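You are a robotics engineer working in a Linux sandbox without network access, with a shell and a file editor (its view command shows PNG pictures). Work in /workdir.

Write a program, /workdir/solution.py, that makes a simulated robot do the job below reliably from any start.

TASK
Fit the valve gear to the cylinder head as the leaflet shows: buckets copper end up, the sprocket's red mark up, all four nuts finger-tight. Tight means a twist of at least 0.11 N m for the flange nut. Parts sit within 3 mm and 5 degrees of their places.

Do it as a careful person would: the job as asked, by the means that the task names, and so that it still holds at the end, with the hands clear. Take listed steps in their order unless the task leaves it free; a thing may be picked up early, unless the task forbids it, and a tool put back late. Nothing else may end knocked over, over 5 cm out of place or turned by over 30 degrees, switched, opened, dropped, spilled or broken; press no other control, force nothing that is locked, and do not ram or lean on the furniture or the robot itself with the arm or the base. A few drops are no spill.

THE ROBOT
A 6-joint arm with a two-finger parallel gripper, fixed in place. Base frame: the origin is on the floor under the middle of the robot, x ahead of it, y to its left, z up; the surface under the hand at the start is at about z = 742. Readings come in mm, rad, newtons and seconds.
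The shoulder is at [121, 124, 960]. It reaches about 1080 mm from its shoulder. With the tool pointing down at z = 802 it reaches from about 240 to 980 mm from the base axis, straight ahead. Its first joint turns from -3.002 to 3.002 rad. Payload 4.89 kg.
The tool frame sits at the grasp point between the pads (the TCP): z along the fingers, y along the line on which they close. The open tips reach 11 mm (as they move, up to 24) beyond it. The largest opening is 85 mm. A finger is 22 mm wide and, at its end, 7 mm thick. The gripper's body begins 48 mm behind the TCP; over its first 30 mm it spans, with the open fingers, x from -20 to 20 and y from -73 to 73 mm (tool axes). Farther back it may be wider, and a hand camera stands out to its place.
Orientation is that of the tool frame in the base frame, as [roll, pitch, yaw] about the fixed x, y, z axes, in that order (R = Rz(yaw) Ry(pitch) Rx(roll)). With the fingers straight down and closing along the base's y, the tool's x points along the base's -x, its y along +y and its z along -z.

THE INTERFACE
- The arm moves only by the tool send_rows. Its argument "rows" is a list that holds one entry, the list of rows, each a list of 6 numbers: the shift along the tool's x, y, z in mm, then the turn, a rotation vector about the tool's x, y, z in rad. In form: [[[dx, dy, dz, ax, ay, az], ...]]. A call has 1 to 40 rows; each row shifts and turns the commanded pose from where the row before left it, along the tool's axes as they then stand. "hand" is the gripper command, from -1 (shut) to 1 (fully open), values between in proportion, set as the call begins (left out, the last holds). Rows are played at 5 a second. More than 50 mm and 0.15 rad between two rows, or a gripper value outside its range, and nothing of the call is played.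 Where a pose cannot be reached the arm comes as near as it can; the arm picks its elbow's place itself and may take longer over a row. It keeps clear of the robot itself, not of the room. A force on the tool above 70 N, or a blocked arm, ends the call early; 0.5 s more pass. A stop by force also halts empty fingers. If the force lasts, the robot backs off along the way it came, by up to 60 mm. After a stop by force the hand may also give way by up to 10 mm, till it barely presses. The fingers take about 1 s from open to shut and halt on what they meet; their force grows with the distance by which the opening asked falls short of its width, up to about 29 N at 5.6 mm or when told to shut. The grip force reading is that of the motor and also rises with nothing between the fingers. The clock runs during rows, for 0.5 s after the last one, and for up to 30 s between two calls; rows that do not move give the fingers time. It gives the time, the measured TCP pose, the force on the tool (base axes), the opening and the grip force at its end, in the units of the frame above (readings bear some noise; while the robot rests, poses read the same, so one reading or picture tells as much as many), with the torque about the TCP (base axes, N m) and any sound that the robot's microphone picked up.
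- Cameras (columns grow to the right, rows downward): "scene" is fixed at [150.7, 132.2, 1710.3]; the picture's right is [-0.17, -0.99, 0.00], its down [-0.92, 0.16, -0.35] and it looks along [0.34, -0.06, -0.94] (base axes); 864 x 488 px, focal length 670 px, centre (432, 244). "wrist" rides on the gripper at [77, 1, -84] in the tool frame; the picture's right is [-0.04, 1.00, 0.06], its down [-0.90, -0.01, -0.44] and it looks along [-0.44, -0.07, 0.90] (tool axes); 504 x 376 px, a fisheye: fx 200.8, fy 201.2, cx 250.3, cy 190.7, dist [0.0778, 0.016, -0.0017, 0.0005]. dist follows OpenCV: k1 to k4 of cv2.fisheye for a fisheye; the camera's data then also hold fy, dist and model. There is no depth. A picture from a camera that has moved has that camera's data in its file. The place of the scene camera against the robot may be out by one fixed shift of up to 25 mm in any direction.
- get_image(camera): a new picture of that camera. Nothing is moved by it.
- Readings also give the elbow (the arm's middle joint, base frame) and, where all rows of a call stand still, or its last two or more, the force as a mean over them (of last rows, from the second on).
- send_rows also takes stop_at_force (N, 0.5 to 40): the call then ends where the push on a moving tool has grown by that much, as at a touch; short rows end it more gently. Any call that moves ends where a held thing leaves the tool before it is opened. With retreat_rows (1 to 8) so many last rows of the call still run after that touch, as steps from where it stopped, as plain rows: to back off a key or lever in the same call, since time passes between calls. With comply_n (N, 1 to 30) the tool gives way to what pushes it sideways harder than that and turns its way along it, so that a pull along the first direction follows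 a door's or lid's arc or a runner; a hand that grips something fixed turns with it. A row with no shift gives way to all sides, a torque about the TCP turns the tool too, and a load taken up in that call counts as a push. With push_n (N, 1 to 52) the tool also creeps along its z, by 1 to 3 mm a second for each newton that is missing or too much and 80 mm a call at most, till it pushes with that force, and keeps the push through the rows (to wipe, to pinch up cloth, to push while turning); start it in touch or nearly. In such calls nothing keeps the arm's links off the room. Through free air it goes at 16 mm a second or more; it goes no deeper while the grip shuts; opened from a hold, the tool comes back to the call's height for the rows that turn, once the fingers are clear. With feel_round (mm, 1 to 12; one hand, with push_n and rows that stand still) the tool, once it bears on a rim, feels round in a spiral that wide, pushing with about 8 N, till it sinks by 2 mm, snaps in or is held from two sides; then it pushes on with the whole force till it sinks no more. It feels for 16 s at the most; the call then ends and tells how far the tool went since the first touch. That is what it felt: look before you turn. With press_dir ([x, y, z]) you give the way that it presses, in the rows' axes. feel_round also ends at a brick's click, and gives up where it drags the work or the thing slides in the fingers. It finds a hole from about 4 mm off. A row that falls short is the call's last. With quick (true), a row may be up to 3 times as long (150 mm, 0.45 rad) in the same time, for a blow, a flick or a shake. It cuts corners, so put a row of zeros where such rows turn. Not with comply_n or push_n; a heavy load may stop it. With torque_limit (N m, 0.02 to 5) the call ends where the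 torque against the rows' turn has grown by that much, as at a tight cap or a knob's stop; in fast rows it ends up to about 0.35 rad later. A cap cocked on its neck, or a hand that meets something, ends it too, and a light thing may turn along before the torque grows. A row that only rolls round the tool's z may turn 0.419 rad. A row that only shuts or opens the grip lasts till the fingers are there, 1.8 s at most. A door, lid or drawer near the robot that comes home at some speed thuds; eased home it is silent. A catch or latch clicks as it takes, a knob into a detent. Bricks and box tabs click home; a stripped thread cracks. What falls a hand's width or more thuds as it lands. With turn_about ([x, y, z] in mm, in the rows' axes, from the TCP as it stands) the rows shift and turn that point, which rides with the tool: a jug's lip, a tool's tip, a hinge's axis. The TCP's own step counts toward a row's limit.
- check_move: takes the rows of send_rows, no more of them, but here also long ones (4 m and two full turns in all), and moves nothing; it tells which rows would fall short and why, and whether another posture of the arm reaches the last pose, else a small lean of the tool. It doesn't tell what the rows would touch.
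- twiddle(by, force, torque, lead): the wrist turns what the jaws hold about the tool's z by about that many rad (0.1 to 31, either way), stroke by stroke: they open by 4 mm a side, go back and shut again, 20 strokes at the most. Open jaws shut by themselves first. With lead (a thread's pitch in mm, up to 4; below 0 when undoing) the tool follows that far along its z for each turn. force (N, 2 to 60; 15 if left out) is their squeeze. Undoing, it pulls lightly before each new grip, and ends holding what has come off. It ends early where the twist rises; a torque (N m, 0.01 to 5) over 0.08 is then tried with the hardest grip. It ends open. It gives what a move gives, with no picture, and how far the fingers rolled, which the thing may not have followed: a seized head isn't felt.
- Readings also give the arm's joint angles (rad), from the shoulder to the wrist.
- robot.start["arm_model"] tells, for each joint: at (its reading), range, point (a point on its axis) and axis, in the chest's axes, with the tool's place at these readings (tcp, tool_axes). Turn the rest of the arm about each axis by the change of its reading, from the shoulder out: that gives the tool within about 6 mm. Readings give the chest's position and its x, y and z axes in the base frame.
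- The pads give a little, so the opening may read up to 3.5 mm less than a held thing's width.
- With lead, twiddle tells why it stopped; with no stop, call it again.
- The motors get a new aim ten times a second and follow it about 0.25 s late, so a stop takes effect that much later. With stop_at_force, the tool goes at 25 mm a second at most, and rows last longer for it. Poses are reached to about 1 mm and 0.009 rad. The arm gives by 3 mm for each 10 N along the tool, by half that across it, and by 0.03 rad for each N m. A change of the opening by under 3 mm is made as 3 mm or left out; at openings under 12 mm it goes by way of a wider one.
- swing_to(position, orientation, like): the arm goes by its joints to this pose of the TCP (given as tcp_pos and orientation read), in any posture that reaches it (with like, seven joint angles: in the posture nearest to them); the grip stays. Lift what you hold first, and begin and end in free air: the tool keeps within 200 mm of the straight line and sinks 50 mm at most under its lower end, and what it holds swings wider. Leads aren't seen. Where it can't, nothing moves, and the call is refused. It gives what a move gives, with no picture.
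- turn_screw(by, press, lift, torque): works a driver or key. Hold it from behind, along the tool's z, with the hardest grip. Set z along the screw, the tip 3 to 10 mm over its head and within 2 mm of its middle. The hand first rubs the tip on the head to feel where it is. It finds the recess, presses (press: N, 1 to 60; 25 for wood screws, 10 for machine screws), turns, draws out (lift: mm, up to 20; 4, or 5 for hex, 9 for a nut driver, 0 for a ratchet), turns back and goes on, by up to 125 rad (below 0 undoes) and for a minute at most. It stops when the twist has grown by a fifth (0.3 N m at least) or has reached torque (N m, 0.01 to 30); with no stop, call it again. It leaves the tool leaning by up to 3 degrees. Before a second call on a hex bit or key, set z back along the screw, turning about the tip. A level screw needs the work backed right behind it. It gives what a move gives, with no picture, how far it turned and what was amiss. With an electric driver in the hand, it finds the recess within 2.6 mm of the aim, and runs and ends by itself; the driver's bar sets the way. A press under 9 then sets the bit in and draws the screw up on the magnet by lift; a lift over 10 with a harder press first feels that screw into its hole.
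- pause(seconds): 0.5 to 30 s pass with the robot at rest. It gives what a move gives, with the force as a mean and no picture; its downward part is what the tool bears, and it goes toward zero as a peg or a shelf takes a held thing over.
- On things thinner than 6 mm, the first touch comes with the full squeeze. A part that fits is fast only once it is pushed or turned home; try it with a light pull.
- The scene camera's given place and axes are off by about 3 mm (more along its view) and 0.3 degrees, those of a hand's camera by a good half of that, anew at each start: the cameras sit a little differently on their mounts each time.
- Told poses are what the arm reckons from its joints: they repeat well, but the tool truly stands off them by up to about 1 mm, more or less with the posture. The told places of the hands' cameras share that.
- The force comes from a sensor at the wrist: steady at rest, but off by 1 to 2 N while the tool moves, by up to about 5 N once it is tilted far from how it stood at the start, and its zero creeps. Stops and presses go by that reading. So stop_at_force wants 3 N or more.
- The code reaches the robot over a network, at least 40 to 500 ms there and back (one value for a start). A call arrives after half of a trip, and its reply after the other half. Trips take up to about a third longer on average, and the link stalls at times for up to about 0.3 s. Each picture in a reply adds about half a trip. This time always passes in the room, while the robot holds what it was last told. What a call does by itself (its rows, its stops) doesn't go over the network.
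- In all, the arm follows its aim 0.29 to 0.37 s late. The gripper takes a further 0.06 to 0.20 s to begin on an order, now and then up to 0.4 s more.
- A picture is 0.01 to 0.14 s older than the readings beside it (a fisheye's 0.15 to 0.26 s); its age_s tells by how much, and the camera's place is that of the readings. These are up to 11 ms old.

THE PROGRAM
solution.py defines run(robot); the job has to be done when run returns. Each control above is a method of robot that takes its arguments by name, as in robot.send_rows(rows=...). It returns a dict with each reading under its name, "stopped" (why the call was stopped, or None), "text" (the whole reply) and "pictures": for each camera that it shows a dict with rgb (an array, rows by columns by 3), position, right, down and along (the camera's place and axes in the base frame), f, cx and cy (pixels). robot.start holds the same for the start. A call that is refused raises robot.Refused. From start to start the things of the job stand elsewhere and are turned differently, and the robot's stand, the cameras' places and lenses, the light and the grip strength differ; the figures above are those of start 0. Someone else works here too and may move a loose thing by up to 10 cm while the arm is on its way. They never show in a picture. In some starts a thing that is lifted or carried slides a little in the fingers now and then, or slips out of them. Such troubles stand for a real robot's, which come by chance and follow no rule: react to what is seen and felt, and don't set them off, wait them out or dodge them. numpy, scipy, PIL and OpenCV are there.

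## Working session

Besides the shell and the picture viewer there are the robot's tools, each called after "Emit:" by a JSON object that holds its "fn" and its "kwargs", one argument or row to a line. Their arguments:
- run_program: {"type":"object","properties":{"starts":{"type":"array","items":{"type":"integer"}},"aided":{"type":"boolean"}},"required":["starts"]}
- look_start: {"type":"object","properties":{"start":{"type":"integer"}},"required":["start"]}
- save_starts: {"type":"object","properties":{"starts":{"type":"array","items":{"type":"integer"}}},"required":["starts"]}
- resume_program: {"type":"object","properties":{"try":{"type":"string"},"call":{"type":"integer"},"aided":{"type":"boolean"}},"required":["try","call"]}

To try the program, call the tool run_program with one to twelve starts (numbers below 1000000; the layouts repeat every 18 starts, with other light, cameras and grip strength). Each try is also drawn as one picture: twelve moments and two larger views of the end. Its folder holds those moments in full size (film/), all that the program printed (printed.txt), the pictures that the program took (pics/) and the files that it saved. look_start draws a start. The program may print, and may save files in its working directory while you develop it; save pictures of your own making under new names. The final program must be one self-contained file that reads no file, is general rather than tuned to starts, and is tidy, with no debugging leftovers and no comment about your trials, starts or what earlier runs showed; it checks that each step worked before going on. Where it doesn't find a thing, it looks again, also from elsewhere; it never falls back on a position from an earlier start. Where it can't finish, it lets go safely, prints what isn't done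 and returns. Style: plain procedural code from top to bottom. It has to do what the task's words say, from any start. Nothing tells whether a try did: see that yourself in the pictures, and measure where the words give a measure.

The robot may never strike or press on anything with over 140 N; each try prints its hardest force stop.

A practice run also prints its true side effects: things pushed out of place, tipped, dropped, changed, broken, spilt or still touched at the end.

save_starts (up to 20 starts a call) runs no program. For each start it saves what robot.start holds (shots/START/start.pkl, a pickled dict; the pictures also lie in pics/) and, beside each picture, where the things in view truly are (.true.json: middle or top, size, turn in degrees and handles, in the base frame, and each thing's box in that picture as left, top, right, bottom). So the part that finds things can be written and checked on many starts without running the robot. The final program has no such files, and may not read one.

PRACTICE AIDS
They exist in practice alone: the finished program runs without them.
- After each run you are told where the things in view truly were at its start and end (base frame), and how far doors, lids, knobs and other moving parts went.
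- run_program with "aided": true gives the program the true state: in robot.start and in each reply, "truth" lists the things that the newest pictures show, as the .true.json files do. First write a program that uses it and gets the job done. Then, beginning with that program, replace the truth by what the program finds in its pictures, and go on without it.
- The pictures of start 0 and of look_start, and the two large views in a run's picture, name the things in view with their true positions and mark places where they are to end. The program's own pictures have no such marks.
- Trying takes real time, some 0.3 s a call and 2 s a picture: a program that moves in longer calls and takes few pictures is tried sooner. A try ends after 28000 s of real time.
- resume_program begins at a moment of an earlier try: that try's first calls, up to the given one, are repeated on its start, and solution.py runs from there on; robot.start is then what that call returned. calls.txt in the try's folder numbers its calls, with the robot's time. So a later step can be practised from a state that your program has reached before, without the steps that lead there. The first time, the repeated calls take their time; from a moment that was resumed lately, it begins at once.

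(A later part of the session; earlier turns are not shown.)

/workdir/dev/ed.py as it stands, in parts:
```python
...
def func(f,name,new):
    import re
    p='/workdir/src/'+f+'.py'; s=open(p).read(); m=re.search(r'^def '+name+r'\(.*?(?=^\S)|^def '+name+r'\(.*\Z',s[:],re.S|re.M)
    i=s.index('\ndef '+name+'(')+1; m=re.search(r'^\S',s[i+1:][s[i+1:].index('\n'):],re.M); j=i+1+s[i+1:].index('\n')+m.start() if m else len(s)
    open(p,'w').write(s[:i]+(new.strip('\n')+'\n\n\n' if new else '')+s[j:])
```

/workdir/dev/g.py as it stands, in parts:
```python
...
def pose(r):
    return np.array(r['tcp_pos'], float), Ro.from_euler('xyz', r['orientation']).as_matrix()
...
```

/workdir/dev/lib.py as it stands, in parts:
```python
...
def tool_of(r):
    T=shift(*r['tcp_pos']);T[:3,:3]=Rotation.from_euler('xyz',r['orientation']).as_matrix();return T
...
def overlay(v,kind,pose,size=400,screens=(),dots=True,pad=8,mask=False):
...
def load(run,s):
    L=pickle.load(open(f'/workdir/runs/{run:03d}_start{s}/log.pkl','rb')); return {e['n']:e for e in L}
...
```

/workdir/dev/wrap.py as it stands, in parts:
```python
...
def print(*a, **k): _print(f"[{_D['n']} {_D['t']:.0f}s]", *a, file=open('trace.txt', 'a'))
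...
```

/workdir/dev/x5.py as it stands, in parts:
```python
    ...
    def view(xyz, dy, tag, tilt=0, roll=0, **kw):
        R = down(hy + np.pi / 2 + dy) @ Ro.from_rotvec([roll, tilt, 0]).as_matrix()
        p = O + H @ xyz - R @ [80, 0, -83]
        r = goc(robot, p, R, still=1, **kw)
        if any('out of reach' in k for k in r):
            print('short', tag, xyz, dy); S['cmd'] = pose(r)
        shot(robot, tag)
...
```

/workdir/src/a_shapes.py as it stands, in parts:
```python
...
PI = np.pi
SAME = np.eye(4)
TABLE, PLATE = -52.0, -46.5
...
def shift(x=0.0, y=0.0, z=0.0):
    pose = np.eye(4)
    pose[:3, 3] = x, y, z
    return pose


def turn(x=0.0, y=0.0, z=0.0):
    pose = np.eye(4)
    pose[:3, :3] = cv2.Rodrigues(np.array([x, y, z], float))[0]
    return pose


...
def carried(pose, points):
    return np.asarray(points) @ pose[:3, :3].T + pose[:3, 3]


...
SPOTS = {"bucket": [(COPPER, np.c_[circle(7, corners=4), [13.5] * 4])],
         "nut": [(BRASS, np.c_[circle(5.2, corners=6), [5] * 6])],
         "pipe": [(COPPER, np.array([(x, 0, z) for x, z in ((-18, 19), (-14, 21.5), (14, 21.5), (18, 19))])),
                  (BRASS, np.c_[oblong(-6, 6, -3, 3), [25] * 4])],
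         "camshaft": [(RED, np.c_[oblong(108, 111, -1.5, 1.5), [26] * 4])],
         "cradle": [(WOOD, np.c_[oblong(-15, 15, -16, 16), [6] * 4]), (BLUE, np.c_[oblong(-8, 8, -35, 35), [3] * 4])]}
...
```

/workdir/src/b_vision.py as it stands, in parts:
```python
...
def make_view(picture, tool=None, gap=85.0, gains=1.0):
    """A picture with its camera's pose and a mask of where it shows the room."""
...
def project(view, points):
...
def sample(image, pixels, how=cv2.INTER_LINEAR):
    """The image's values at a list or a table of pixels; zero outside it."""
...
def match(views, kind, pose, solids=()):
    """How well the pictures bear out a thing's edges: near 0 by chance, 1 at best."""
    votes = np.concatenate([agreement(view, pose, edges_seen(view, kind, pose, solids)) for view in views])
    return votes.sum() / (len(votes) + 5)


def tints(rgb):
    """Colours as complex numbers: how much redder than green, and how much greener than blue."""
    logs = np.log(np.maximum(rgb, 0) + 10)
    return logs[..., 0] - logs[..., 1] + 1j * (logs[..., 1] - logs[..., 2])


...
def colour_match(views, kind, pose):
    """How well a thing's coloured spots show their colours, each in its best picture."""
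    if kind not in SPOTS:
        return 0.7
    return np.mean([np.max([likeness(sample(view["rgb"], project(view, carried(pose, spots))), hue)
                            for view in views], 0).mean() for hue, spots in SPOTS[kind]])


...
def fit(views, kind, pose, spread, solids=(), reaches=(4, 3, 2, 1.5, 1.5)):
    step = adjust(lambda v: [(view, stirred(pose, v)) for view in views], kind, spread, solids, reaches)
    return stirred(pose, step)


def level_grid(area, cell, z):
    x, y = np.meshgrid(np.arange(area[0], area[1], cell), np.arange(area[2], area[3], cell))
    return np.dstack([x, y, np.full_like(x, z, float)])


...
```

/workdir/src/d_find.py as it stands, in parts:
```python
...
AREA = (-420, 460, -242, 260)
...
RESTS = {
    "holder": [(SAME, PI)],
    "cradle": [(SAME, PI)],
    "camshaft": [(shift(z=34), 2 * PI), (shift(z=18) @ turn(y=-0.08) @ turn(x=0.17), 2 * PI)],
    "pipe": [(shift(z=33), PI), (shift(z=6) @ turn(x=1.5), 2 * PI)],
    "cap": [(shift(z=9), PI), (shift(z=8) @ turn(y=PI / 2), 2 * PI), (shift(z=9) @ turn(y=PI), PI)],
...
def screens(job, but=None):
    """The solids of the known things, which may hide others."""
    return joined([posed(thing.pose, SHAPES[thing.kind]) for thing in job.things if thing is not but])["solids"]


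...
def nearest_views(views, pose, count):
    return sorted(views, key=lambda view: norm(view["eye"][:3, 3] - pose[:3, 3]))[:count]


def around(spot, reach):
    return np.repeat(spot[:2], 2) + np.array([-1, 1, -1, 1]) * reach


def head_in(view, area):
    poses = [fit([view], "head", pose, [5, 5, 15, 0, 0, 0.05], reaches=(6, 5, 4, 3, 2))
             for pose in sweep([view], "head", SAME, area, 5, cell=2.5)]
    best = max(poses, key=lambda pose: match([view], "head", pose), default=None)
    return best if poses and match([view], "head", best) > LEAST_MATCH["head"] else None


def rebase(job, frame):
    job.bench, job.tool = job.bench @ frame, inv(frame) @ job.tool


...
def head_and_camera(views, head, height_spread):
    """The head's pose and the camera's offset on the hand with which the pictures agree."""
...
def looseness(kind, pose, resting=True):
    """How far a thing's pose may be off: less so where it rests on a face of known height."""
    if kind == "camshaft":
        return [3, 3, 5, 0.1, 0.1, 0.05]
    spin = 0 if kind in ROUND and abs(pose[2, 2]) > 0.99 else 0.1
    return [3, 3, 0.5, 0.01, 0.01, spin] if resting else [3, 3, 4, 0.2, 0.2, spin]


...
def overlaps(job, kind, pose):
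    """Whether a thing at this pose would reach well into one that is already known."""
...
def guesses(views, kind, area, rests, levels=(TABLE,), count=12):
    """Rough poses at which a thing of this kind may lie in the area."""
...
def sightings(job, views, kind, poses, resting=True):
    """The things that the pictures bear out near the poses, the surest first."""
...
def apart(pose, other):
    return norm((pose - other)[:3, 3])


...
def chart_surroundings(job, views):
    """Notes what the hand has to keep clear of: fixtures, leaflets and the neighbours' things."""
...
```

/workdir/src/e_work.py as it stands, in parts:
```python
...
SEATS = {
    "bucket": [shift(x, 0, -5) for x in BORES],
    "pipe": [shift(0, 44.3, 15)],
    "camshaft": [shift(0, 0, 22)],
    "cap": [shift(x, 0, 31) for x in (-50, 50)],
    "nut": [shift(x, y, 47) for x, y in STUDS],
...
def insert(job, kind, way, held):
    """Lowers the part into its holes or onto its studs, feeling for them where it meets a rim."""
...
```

```bash
cd /workdir && cat > dev/rp.py <<'E'
import sys; sys.path.insert(0,'/workdir/dev')
exec(open('/workdir/dev/lib.py').read())
def setup(run,s):
    st=pickle.load(open(f'/workdir/shots/{s}/start.pkl','rb'))
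    mount=make_view(st['pictures']['wrist'],tool_of(st))['mount']
    D=f'/workdir/runs/{run:03d}_start{s}/pics/'
    ns=sorted(int(p.split('/')[-1].split('_')[0]) for p in glob.glob(D+'*_wrist.png'))[1:]
    job=SimpleNamespace(robot=None,bench=shift(z=742-TABLE)@turn(z=-PI/2),camera_fix=SAME,gains=1.0,pivot=np.add(st["chest position"], st["arm_model"]["point"][0]),things=[],clutter=[],first_views=[],part=None,bad_grips=[],detours=0,mishaps=0,tool=SAME)
    def V(n):
        p=json.load(open(D+f'{n:03d}_wrist.json')); p['rgb']=cv2.imread(D+f'{n:03d}_wrist.png')[:,:,::-1]
        eye=make_view(p)['eye']; tool=eye@inv(mount)
        v=make_view(p,tool,85,job.gains)
        return dict(v,eye=inv(job.bench)@v['eye']@job.camera_fix,tool=inv(job.bench)@tool)
    v=V(ns[0]); h=head_in(v,around(v['eye'][:2,3],330)); rebase(job,h)
    views=[V(n) for n in ns[1:8]]
    head,job.camera_fix=head_and_camera(views,SAME,10)
    face = carried(head, level_grid((-8, 8, -30, 30), 4, 0))
    grey = sample(views[0]["rgb"], project(dict(views[0], eye=views[0]["eye"] @ job.camera_fix), face)).mean((0, 1))
    job.gains = grey.mean() / grey
    rebase(job,head); job.things=[SimpleNamespace(kind="head", pose=SAME, loose=False)]
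    return job,V,ns
if __name__=='__main__':
    job,V,ns=setup(29,206)
    views=[V(n) for n in ns[8:17]]
    tr=json.load(open('/workdir/shots/206/pics/000_scene.true.json'))
    tr=tr if isinstance(tr,list) else tr['things']
    B=[carried(inv(job.bench),t['centre']) for t in tr if t['name']=='tappet bucket']; print(np.array(B))
    chart_surroundings(job,views)
    for kind in ("camshaft","pipe","cap","bucket"):
        poses=guesses(views,kind,AREA,RESTS[kind][:2 if kind=='camshaft' else 1],count=10*len(SEATS[kind]))
        S=sightings(job,views,kind,poses)
        for t in S: print(kind,t.pose[:3,3],round(t.score,2))
        if kind!='bucket': job.things+=S[:len(SEATS[kind])]
    ims=[]
    for b in B:
        p=shift(*b[:2],TABLE+13.5); near=nearest_views(views,p,3); sol=screens(job)
        print('nearest guess',min(apart(p,q) for q in poses), np.argmin([apart(p,q) for q in poses]))
        p=fit(near,'bucket',p,looseness('bucket',p),sol)
        print(p[:3,3],match(near,'bucket',p,sol),colour_match(near,'bucket',p),overlaps(job,'bucket',p),[np.round(tints(sample(v['rgb'],project(v,carried(p,SPOTS['bucket'][0][1])))).mean(),2) for v in near])
        ims+=[overlay(v,'bucket',p,250,sol,pad=16) for v in near]
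    cv2.imwrite('/workdir/b206.png',np.vstack([np.hstack(ims[i:i+3]) for i in range(0,len(ims),3)]))
E
python3 dev/rp.py
```

```text
[[-153.34  -34.27  -38.43]
 [ -19.02  -80.88  -38.56]
 [-272.41   56.43  -38.17]
 [-163.24   70.95  -38.14]]
camshaft [ -25.31 -154.65  -18.22] 0.78
pipe [-205.07 -144.73  -18.92] 0.92
cap [ 303.99 -139.34  -43.01] 1.12
cap [185.31 -68.33 -42.91] 1.01
bucket [-152.75  -34.47  -38.48] 1.08
bucket [-272.74   56.34  -38.39] 1.05
bucket [-163.48   71.15  -38.33] 1.05
nearest guess 0.8368378565525353 0
[-152.77  -34.46  -38.49] 0.8115601392421714 0.90593356 False [np.complex64(0.46+0.42j), np.complex64(0.42+0.43j), np.complex64(0.13+0.22j)]
nearest guess 0.7851805451576801 3
[-19.04 -81.16 -38.21] 0.7490070536118784 0.22046319 False [np.complex64(0.18+0.25j), np.complex64(0j), np.complex64(0.23+0.29j)]
nearest guess 0.5920860943228612 2
[-272.74   56.34  -38.37] 0.787813852344227 0.86027014 False [np.complex64(0.36+0.34j), np.complex64(0.45+0.4j), np.complex64(0.19+0.23j)]
nearest guess 0.6073980271284058 1
[-163.49   71.14  -38.31] 0.7821395643299971 0.85712725 False [np.complex64(0.44+0.41j), np.complex64(0.19+0.26j), np.complex64(0.42+0.38j)]
```

View /workdir/b206.png

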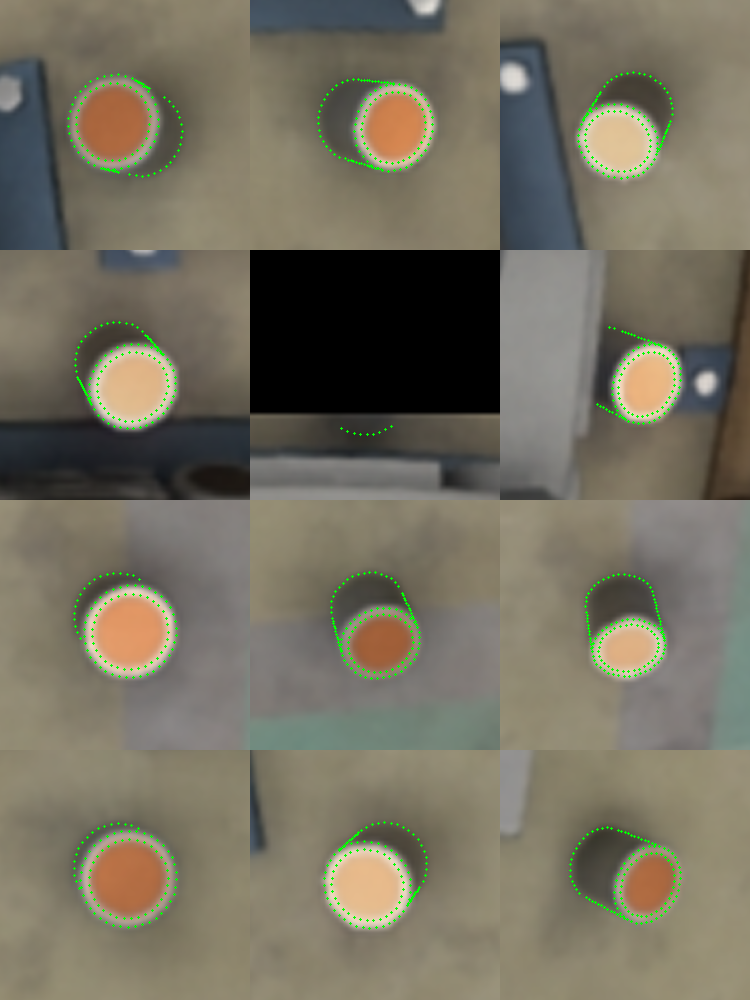

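Emit:
{"fn": "save_starts", "kwargs": {
  "starts": [200,201,202,203,204,205,207,208,209,210,211]
}}

```text
shots/200: start.pkl, pics/000_scene.true.json, pics/000_wrist.true.json
shots/201: start.pkl, pics/000_scene.true.json, pics/000_wrist.true.json
shots/202: start.pkl, pics/000_scene.true.json, pics/000_wrist.true.json
shots/203: start.pkl, pics/000_scene.true.json, pics/000_wrist.true.json
shots/204: start.pkl, pics/000_scene.true.json, pics/000_wrist.true.json
shots/205: start.pkl, pics/000_scene.true.json, pics/000_wrist.true.json
shots/207: start.pkl, pics/000_scene.true.json, pics/000_wrist.true.json
shots/208: start.pkl, pics/000_scene.true.json, pics/000_wrist.true.json
shots/209: start.pkl, pics/000_scene.true.json, pics/000_wrist.true.json
shots/210: start.pkl, pics/000_scene.true.json, pics/000_wrist.true.json
shots/211: start.pkl, pics/000_scene.true.json, pics/000_wrist.true.json
```

```bash
cd /workdir && nproc; ls -d runs/02[3-9]_* | tr '\n' ' '; ls shots | tr '\n' ' '; ls runs/023_start*/log.pkl | head -2; ls runs/023_start*/pics | head -20 | tr '\n' ' '; cat dev/build.sh; cat dev/ed.py; grep -n "nearest_views" src/*.py
```

```text
2
runs/023_start122 runs/023_start123 runs/023_start124 runs/023_start125 runs/023_start126 runs/023_start127 runs/023_start128 runs/023_start129 runs/023_start130 runs/023_start131 runs/023_start132 runs/023_start133 runs/024_start134 runs/024_start135 runs/024_start136 runs/024_start137 runs/024_start138 runs/024_start139 runs/024_start140 runs/024_start144 runs/024_start147 runs/024_start150 runs/024_start158 runs/024_start168 runs/025_start138 runs/026_start54 runs/026_start56 runs/026_start57 runs/026_start60 runs/026_start62 runs/026_start65 runs/026_start66 runs/026_start69 runs/027_start66 runs/028_start174 runs/028_start176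 runs/028_start180 runs/028_start182 runs/028_start191 runs/028_start194 runs/029_start200 runs/029_start201 runs/029_start202 runs/029_start203 runs/029_start204 runs/029_start205 runs/029_start206 runs/029_start207 runs/029_start208 runs/029_start209 runs/029_start210 runs/029_start211 0 1 10 11 12 13 14 15 16 17 2 200 201 202 203 204 205 206 207 208 209 210 211 3 4 5 6 7 8 9 runs/023_start122/log.pkl
runs/023_start123/log.pkl
runs/023_start122/pics: 000_scene.json 000_scene.png 000_wrist.json 000_wrist.png 002_wrist.json 002_wrist.png 006_wrist.json 006_wrist.png 009_wrist.json 009_wrist.png 012_wrist.json 012_wrist.png 014_wrist.json 014_wrist.png 017_wrist.json 017_wrist.png 019_wrist.json 019_wrist.png 022_wrist.json cd /workdir; cat src/*.py > solution.py; [ "$1" = final ] || cat dev/wrap.py $1 >> solution.py; python3 -m py_compile solution.py; rm -rf __pycache__; wc -l solution.py
def sub(f,a,b):
    p='/workdir/src/'+f+'.py'; s=open(p).read(); assert s.count(a)==1,(s.count(a),a); open(p,'w').write(s.replace(a,b))
def func(f,name,new):
    import re
    p='/workdir/src/'+f+'.py'; s=open(p).read(); m=re.search(r'^def '+name+r'\(.*?(?=^\S)|^def '+name+r'\(.*\Z',s[:],re.S|re.M)
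    i=s.index('\ndef '+name+'(')+1; m=re.search(r'^\S',s[i+1:][s[i+1:].index('\n'):],re.M); j=i+1+s[i+1:].index('\n')+m.start() if m else len(s)
    open(p,'w').write(s[:i]+(new.strip('\n')+'\n\n\n' if new else '')+s[j:])
src/d_find.py:45:def nearest_views(views, pose, count):
src/d_find.py:183:            near = nearest_views(views, pose, 3 if resting else 5)
src/d_find.py:251:            near = nearest_views(views, pose, 3)
src/e_work.py:466:        near, solids = nearest_views(views, thing.pose, 4), screens(job, thing)
```

```bash
cd /workdir && cat > dev/rp2.py <<'E'
import sys; sys.path.insert(0,'/workdir/dev')
__n=__name__; __name__='x'; exec(open('/workdir/dev/rp.py').read()); __name__=__n
old_nv=nearest_views
def new_nv(views,pose,count):
    def remoteness(view):
        shown = sample(view["clear"], project(view, pose[None, :3, 3]), cv2.INTER_NEAREST)[0]
        return apart(view["eye"], pose) + 100 * (not shown)
    return sorted(views,key=remoteness)[:count]
def case(d):
    global nearest_views
    run,s=int(d.split('/')[-1][:3]),int(d.split('start')[-1])
    if run==29:
        job,V,ns=setup(run,s); views=[V(n) for n in ns[8:17]]
    else:
        L=load(run,s); E=[e for e in L.values() if e.get('pics') and 'job' in e and 'wrist' in e['pics'] and len(e['job']['things'])==1][:9]
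        views=[jv(e)[1] for e in E]; job=jv(E[0])[0]; job.clutter=[]
    out=[];G={}
    for nv in (old_nv,new_nv):
        nearest_views=nv
        job.things=job.things[:1]; chart_surroundings(job,views)
        line=f'{run} {s} '+''.join(t.kind[0] for t in job.things[1:]).ljust(5)
        for kind in ("camshaft","pipe","cap","bucket","nut"):
            if kind not in G: G[kind]=guesses(views,kind,AREA,RESTS[kind][:2 if kind=='camshaft' else 1],count=10*len(SEATS[kind]))
            S=[t for t in sightings(job,views,kind,G[kind]) if not(kind=='nut' and t.pose[0,3]<-290)]; n=len(SEATS[kind])
            col=min([colour_match(nv(views,t.pose,3),kind,t.pose) for t in S[:n]],default=0)
            job.things+=S[:n]
            rest=[t for t in S[n:] if not overlaps(job,kind,t.pose)]
            line+=f' |{kind[:3]} {S[n-1].score if len(S)>=n else 0:.2f}'+(f' c{col:.2f}' if kind in('bucket','nut','pipe') else '')+(f' F{rest[0].score:.2f}' if rest else '')
        out.append(line)
    return '\n'.join(out)
if __name__=='__main__':
    from multiprocessing import Pool
    with Pool(2) as p:
        for r in p.imap(case,sys.argv[1:]): print(r,flush=True)
E
time python3 dev/rp2.py runs/029_* runs/028_*
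```

```text
29 200 hclll |cam 0.65 |pip 0.94 c0.95 |cap 1.03 F0.42 |buc 1.02 c0.98 |nut 0.88 c0.68
29 200 hclll |cam 0.65 |pip 0.97 c0.96 |cap 1.02 F0.42 |buc 1.05 c0.98 |nut 0.86 c0.75
29 201 hclll |cam 0.69 |pip 0.90 c0.81 |cap 1.00 |buc 0.89 c0.60 |nut 0.85 c0.77
29 201 hclll |cam 0.68 |pip 0.92 c0.82 |cap 1.00 |buc 0.89 c0.60 |nut 0.86 c0.81
29 202 hcll  |cam 0.72 |pip 0.90 c0.95 |cap 0.99 |buc 1.00 c0.99 |nut 0.86 c0.95
29 202 hcll  |cam 0.70 |pip 0.92 c0.95 |cap 0.99 |buc 1.00 c1.00 |nut 0.83 c0.97
29 203 hclll |cam 0.65 |pip 0.82 c0.69 |cap 1.06 |buc 0.91 c0.43 |nut 0.79 c0.66
29 203 hclll |cam 0.61 |pip 0.85 c0.70 |cap 1.06 |buc 0.91 c0.43 |nut 0.79 c0.66
29 204 hclll |cam 0.67 |pip 0.82 c0.78 |cap 1.08 |buc 1.00 c0.87 |nut 0.81 c0.70
29 204 hclll |cam 0.65 |pip 0.84 c0.78 |cap 1.05 |buc 1.00 c0.87 |nut 0.81 c0.76
29 205 hclll |cam 0.69 |pip 0.81 c0.68 |cap 1.05 F0.60 |buc 0.89 c0.61 |nut 0.86 c0.83
29 205 hclll |cam 0.64 |pip 0.85 c0.70 |cap 1.05 F0.60 |buc 0.88 c0.61 |nut 0.83 c0.92
29 206 hclll |cam 0.78 |pip 0.92 c0.92 |cap 1.01 |buc 0.00 c0.86 |nut 0.82 c0.68
29 206 hclll |cam 0.76 |pip 0.95 c0.92 |cap 1.01 |buc 0.95 c0.58 |nut 0.89 c0.74
29 207 hclll |cam 0.76 |pip 0.91 c0.90 |cap 1.08 |buc 0.99 c0.97 |nut 0.92 c0.94
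29 207 hclll |cam 0.74 |pip 0.94 c0.90 |cap 1.05 |buc 0.99 c0.97 |nut 0.85 c0.94
29 208 hclll |cam 0.64 |pip 0.80 c0.86 |cap 0.96 |buc 0.94 c0.73 |nut 0.77 c0.68
29 208 hclll |cam 0.63 |pip 0.75 c0.86 |cap 0.96 |buc 0.94 c0.73 |nut 0.76 c0.76
29 209 hclll |cam 0.66 |pip 0.90 c0.96 |cap 1.05 |buc 0.97 c0.91 |nut 0.90 c0.93
29 209 hclll |cam 0.65 |pip 0.91 c0.97 |cap 1.05 |buc 0.91 c0.91 |nut 0.90 c0.93
29 210 hclll |cam 0.57 |pip 0.83 c0.79 |cap 0.97 |buc 0.91 c0.71 |nut 0.89 c0.84
29 210 hclll |cam 0.57 |pip 0.86 c0.79 |cap 0.96 |buc 0.91 c0.71 |nut 0.89 c0.84
29 211 hclll |cam 0.73 |pip 0.87 c0.89 |cap 1.01 |buc 0.95 c0.63 |nut 0.88 c0.62
29 211 hclll |cam 0.70 |pip 0.91 c0.89 |cap 1.03 |buc 0.95 c0.63 |nut 0.88 c0.79
28 174 hclll |cam 0.69 |pip 0.87 c0.78 |cap 0.80 |buc 0.99 c0.91 |nut 0.89 c0.89
28 174 hclll |cam 0.69 |pip 0.92 c0.84 |cap 0.80 |buc 0.99 c0.91 |nut 0.89 c0.90
28 176 hclll |cam 0.67 |pip 0.86 c0.90 |cap 1.00 |buc 0.94 c0.68 |nut 0.84 c0.90
28 176 hclll |cam 0.67 |pip 0.89 c0.92 |cap 1.00 |buc 0.94 c0.68 |nut 0.80 c0.91
28 180 hclll |cam 0.71 |pip 0.84 c0.84 |cap 1.08 |buc 0.88 c0.74 |nut 0.65 c0.63
28 180 hclll |cam 0.70 |pip 0.89 c0.85 |cap 1.06 |buc 0.88 c0.74 |nut 0.70 c0.63
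28 182 hclll |cam 0.60 |pip 0.88 c0.95 |cap 1.04 F0.74 |buc 0.99 c0.80 |nut 0.82 c0.72
28 182 hclll |cam 0.60 |pip 0.91 c0.95 |cap 1.04 F0.74 |buc 0.98 c0.80 |nut 0.82 c0.72
28 191 hclll |cam 0.69 |pip 0.86 c0.87 |cap 1.03 |buc 1.04 c0.94 |nut 0.88 c0.82
28 191 hclll |cam 0.69 |pip 0.91 c0.87 |cap 1.03 |buc 1.00 c0.93 |nut 0.88 c0.82
28 194 hclll |cam 0.75 |pip 0.86 c0.85 |cap 0.97 F0.44 |buc 0.98 c0.88 |nut 0.78 c0.75
28 194 hclll |cam 0.75 |pip 0.90 c0.85 |cap 0.97 |buc 0.98 c0.88 |nut 0.76 c0.83
real	2m54.265s
user	5m38.041s
sys	0m3.452s
```

```bash
cd /workdir && python3 dev/rp2.py runs/023_* runs/024_* > rp2.txt; cat rp2.txt | awk 'NR%2==1{old=$3} NR%2==0{print old,$0}'
```

```text
hclll 23 122 hclll |cam 0.72 |pip 0.90 c0.83 |cap 1.00 |buc 0.97 c0.78 |nut 0.79 c0.75
hclll 23 123 hclll |cam 0.73 |pip 0.94 c0.97 |cap 0.95 |buc 0.90 c0.62 |nut 0.84 c0.84
hclll 23 124 hclll |cam 0.76 |pip 0.95 c0.95 |cap 1.05 |buc 0.91 c0.94 |nut 0.83 c0.79
hclll 23 125 hclll |cam 0.67 |pip 0.89 c0.96 |cap 1.01 |buc 0.88 c0.80 |nut 0.92 c0.98
hclll 23 126 hclll |cam 0.67 |pip 0.93 c0.97 |cap 1.04 F0.72 |buc 1.00 c0.94 |nut 0.83 c0.97
hclll 23 127 hclll |cam 0.73 |pip 0.86 c0.92 |cap 1.04 |buc 0.95 c0.91 |nut 0.81 c0.89
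hclll 23 128 hclll |cam 0.72 |pip 0.93 c0.88 |cap 1.02 F0.45 |buc 0.97 c0.84 F0.46 |nut 0.88 c0.97
hclll 23 129 hclll |cam 0.75 |pip 0.94 c0.92 |cap 1.01 |buc 0.99 c0.94 |nut 0.90 c0.90
hclll 23 130 hclll |cam 0.71 |pip 0.90 c0.86 |cap 0.98 |buc 0.90 c0.70 |nut 0.81 c0.85
hclll 23 131 hclll |cam 0.74 |pip 0.95 c0.96 |cap 1.05 |buc 1.03 c0.99 |nut 0.88 c0.93
hclll 23 132 hclll |cam 0.66 |pip 0.85 c0.89 |cap 0.99 |buc 0.94 c0.86 |nut 0.74 c0.92
hclll 23 133 hclll |cam 0.70 |pip 0.92 c0.98 |cap 1.04 |buc 1.00 c0.95 |nut 0.86 c0.89
hclll 24 134 hclll |cam 0.67 |pip 0.86 c0.86 |cap 0.97 |buc 0.93 c0.66 |nut 0.83 c0.93
hclll 24 135 hclll |cam 0.72 |pip 0.91 c0.80 |cap 1.04 F0.52 |buc 0.96 c0.72 |nut 0.88 c0.80
hclll 24 136 hclll |cam 0.66 |pip 0.84 c0.91 |cap 0.98 |buc 0.98 c0.86 |nut 0.80 c0.96
hclll 24 137 hclll |cam 0.63 |pip 0.92 c0.90 |cap 1.06 |buc 0.86 c0.55 |nut 0.77 c0.64
hclll 24 138 hclll |cam 0.58 |pip 0.82 c0.84 |cap 0.96 |buc 0.90 c0.76 |nut 0.84 c0.92
hclll 24 139 hclll |cam 0.67 |pip 0.86 c0.85 |cap 0.95 F0.70 |buc 0.96 c0.88 |nut 0.81 c0.75
hclll 24 140 hclll |cam 0.72 |pip 0.89 c0.94 |cap 1.00 |buc 1.00 c0.97 |nut 0.80 c0.82
hclll 24 144 hclll |cam 0.66 |pip 0.92 c0.91 |cap 1.04 |buc 1.00 c0.85 |nut 0.83 c0.99
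hclll 24 147 hclll |cam 0.65 |pip 0.91 c0.83 |cap 1.01 F0.65 |buc 0.93 c0.78 |nut 0.86 c0.66
hclll 24 150 hclll |cam 0.60 |pip 0.91 c0.92 |cap 1.05 |buc 0.92 c0.74 |nut 0.81 c0.97
hclll 24 158 hclll |cam 0.73 |pip 0.90 c0.93 |cap 0.96 |buc 0.97 c0.87 |nut 0.80 c0.91
hclll 24 168 hclll |cam 0.69 |pip 0.91 c0.82 |cap 1.04 |buc 0.98 c0.76 |nut 0.76 c0.67
```

```bash
cd /workdir && python3 - <<'E'
import sys; sys.path.insert(0,'dev')
from ed import *
func('d_find','nearest_views','''
def nearest_views(views, pose, count):
    """The views from nearest to the pose; one that does not show it counts as farther off."""
    def remoteness(view):
        shown = sample(view["clear"], project(view, pose[None, :3, 3]), cv2.INTER_NEAREST)[0]
        return apart(view["eye"], pose) + 100 * (not shown)

    return sorted(views, key=remoteness)[:count]
''')
E
sh dev/build.sh final; diff final_029.py solution.py
```

```text
1489 solution.py
687c687,692
<     return sorted(views, key=lambda view: norm(view["eye"][:3, 3] - pose[:3, 3]))[:count]
---
>     """The views from nearest to the pose; one that does not show it counts as farther off."""
>     def remoteness(view):
>         shown = sample(view["clear"], project(view, pose[None, :3, 3]), cv2.INTER_NEAREST)[0]
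>         return apart(view["eye"], pose) + 100 * (not shown)
> 
>     return sorted(views, key=remoteness)[:count]
```

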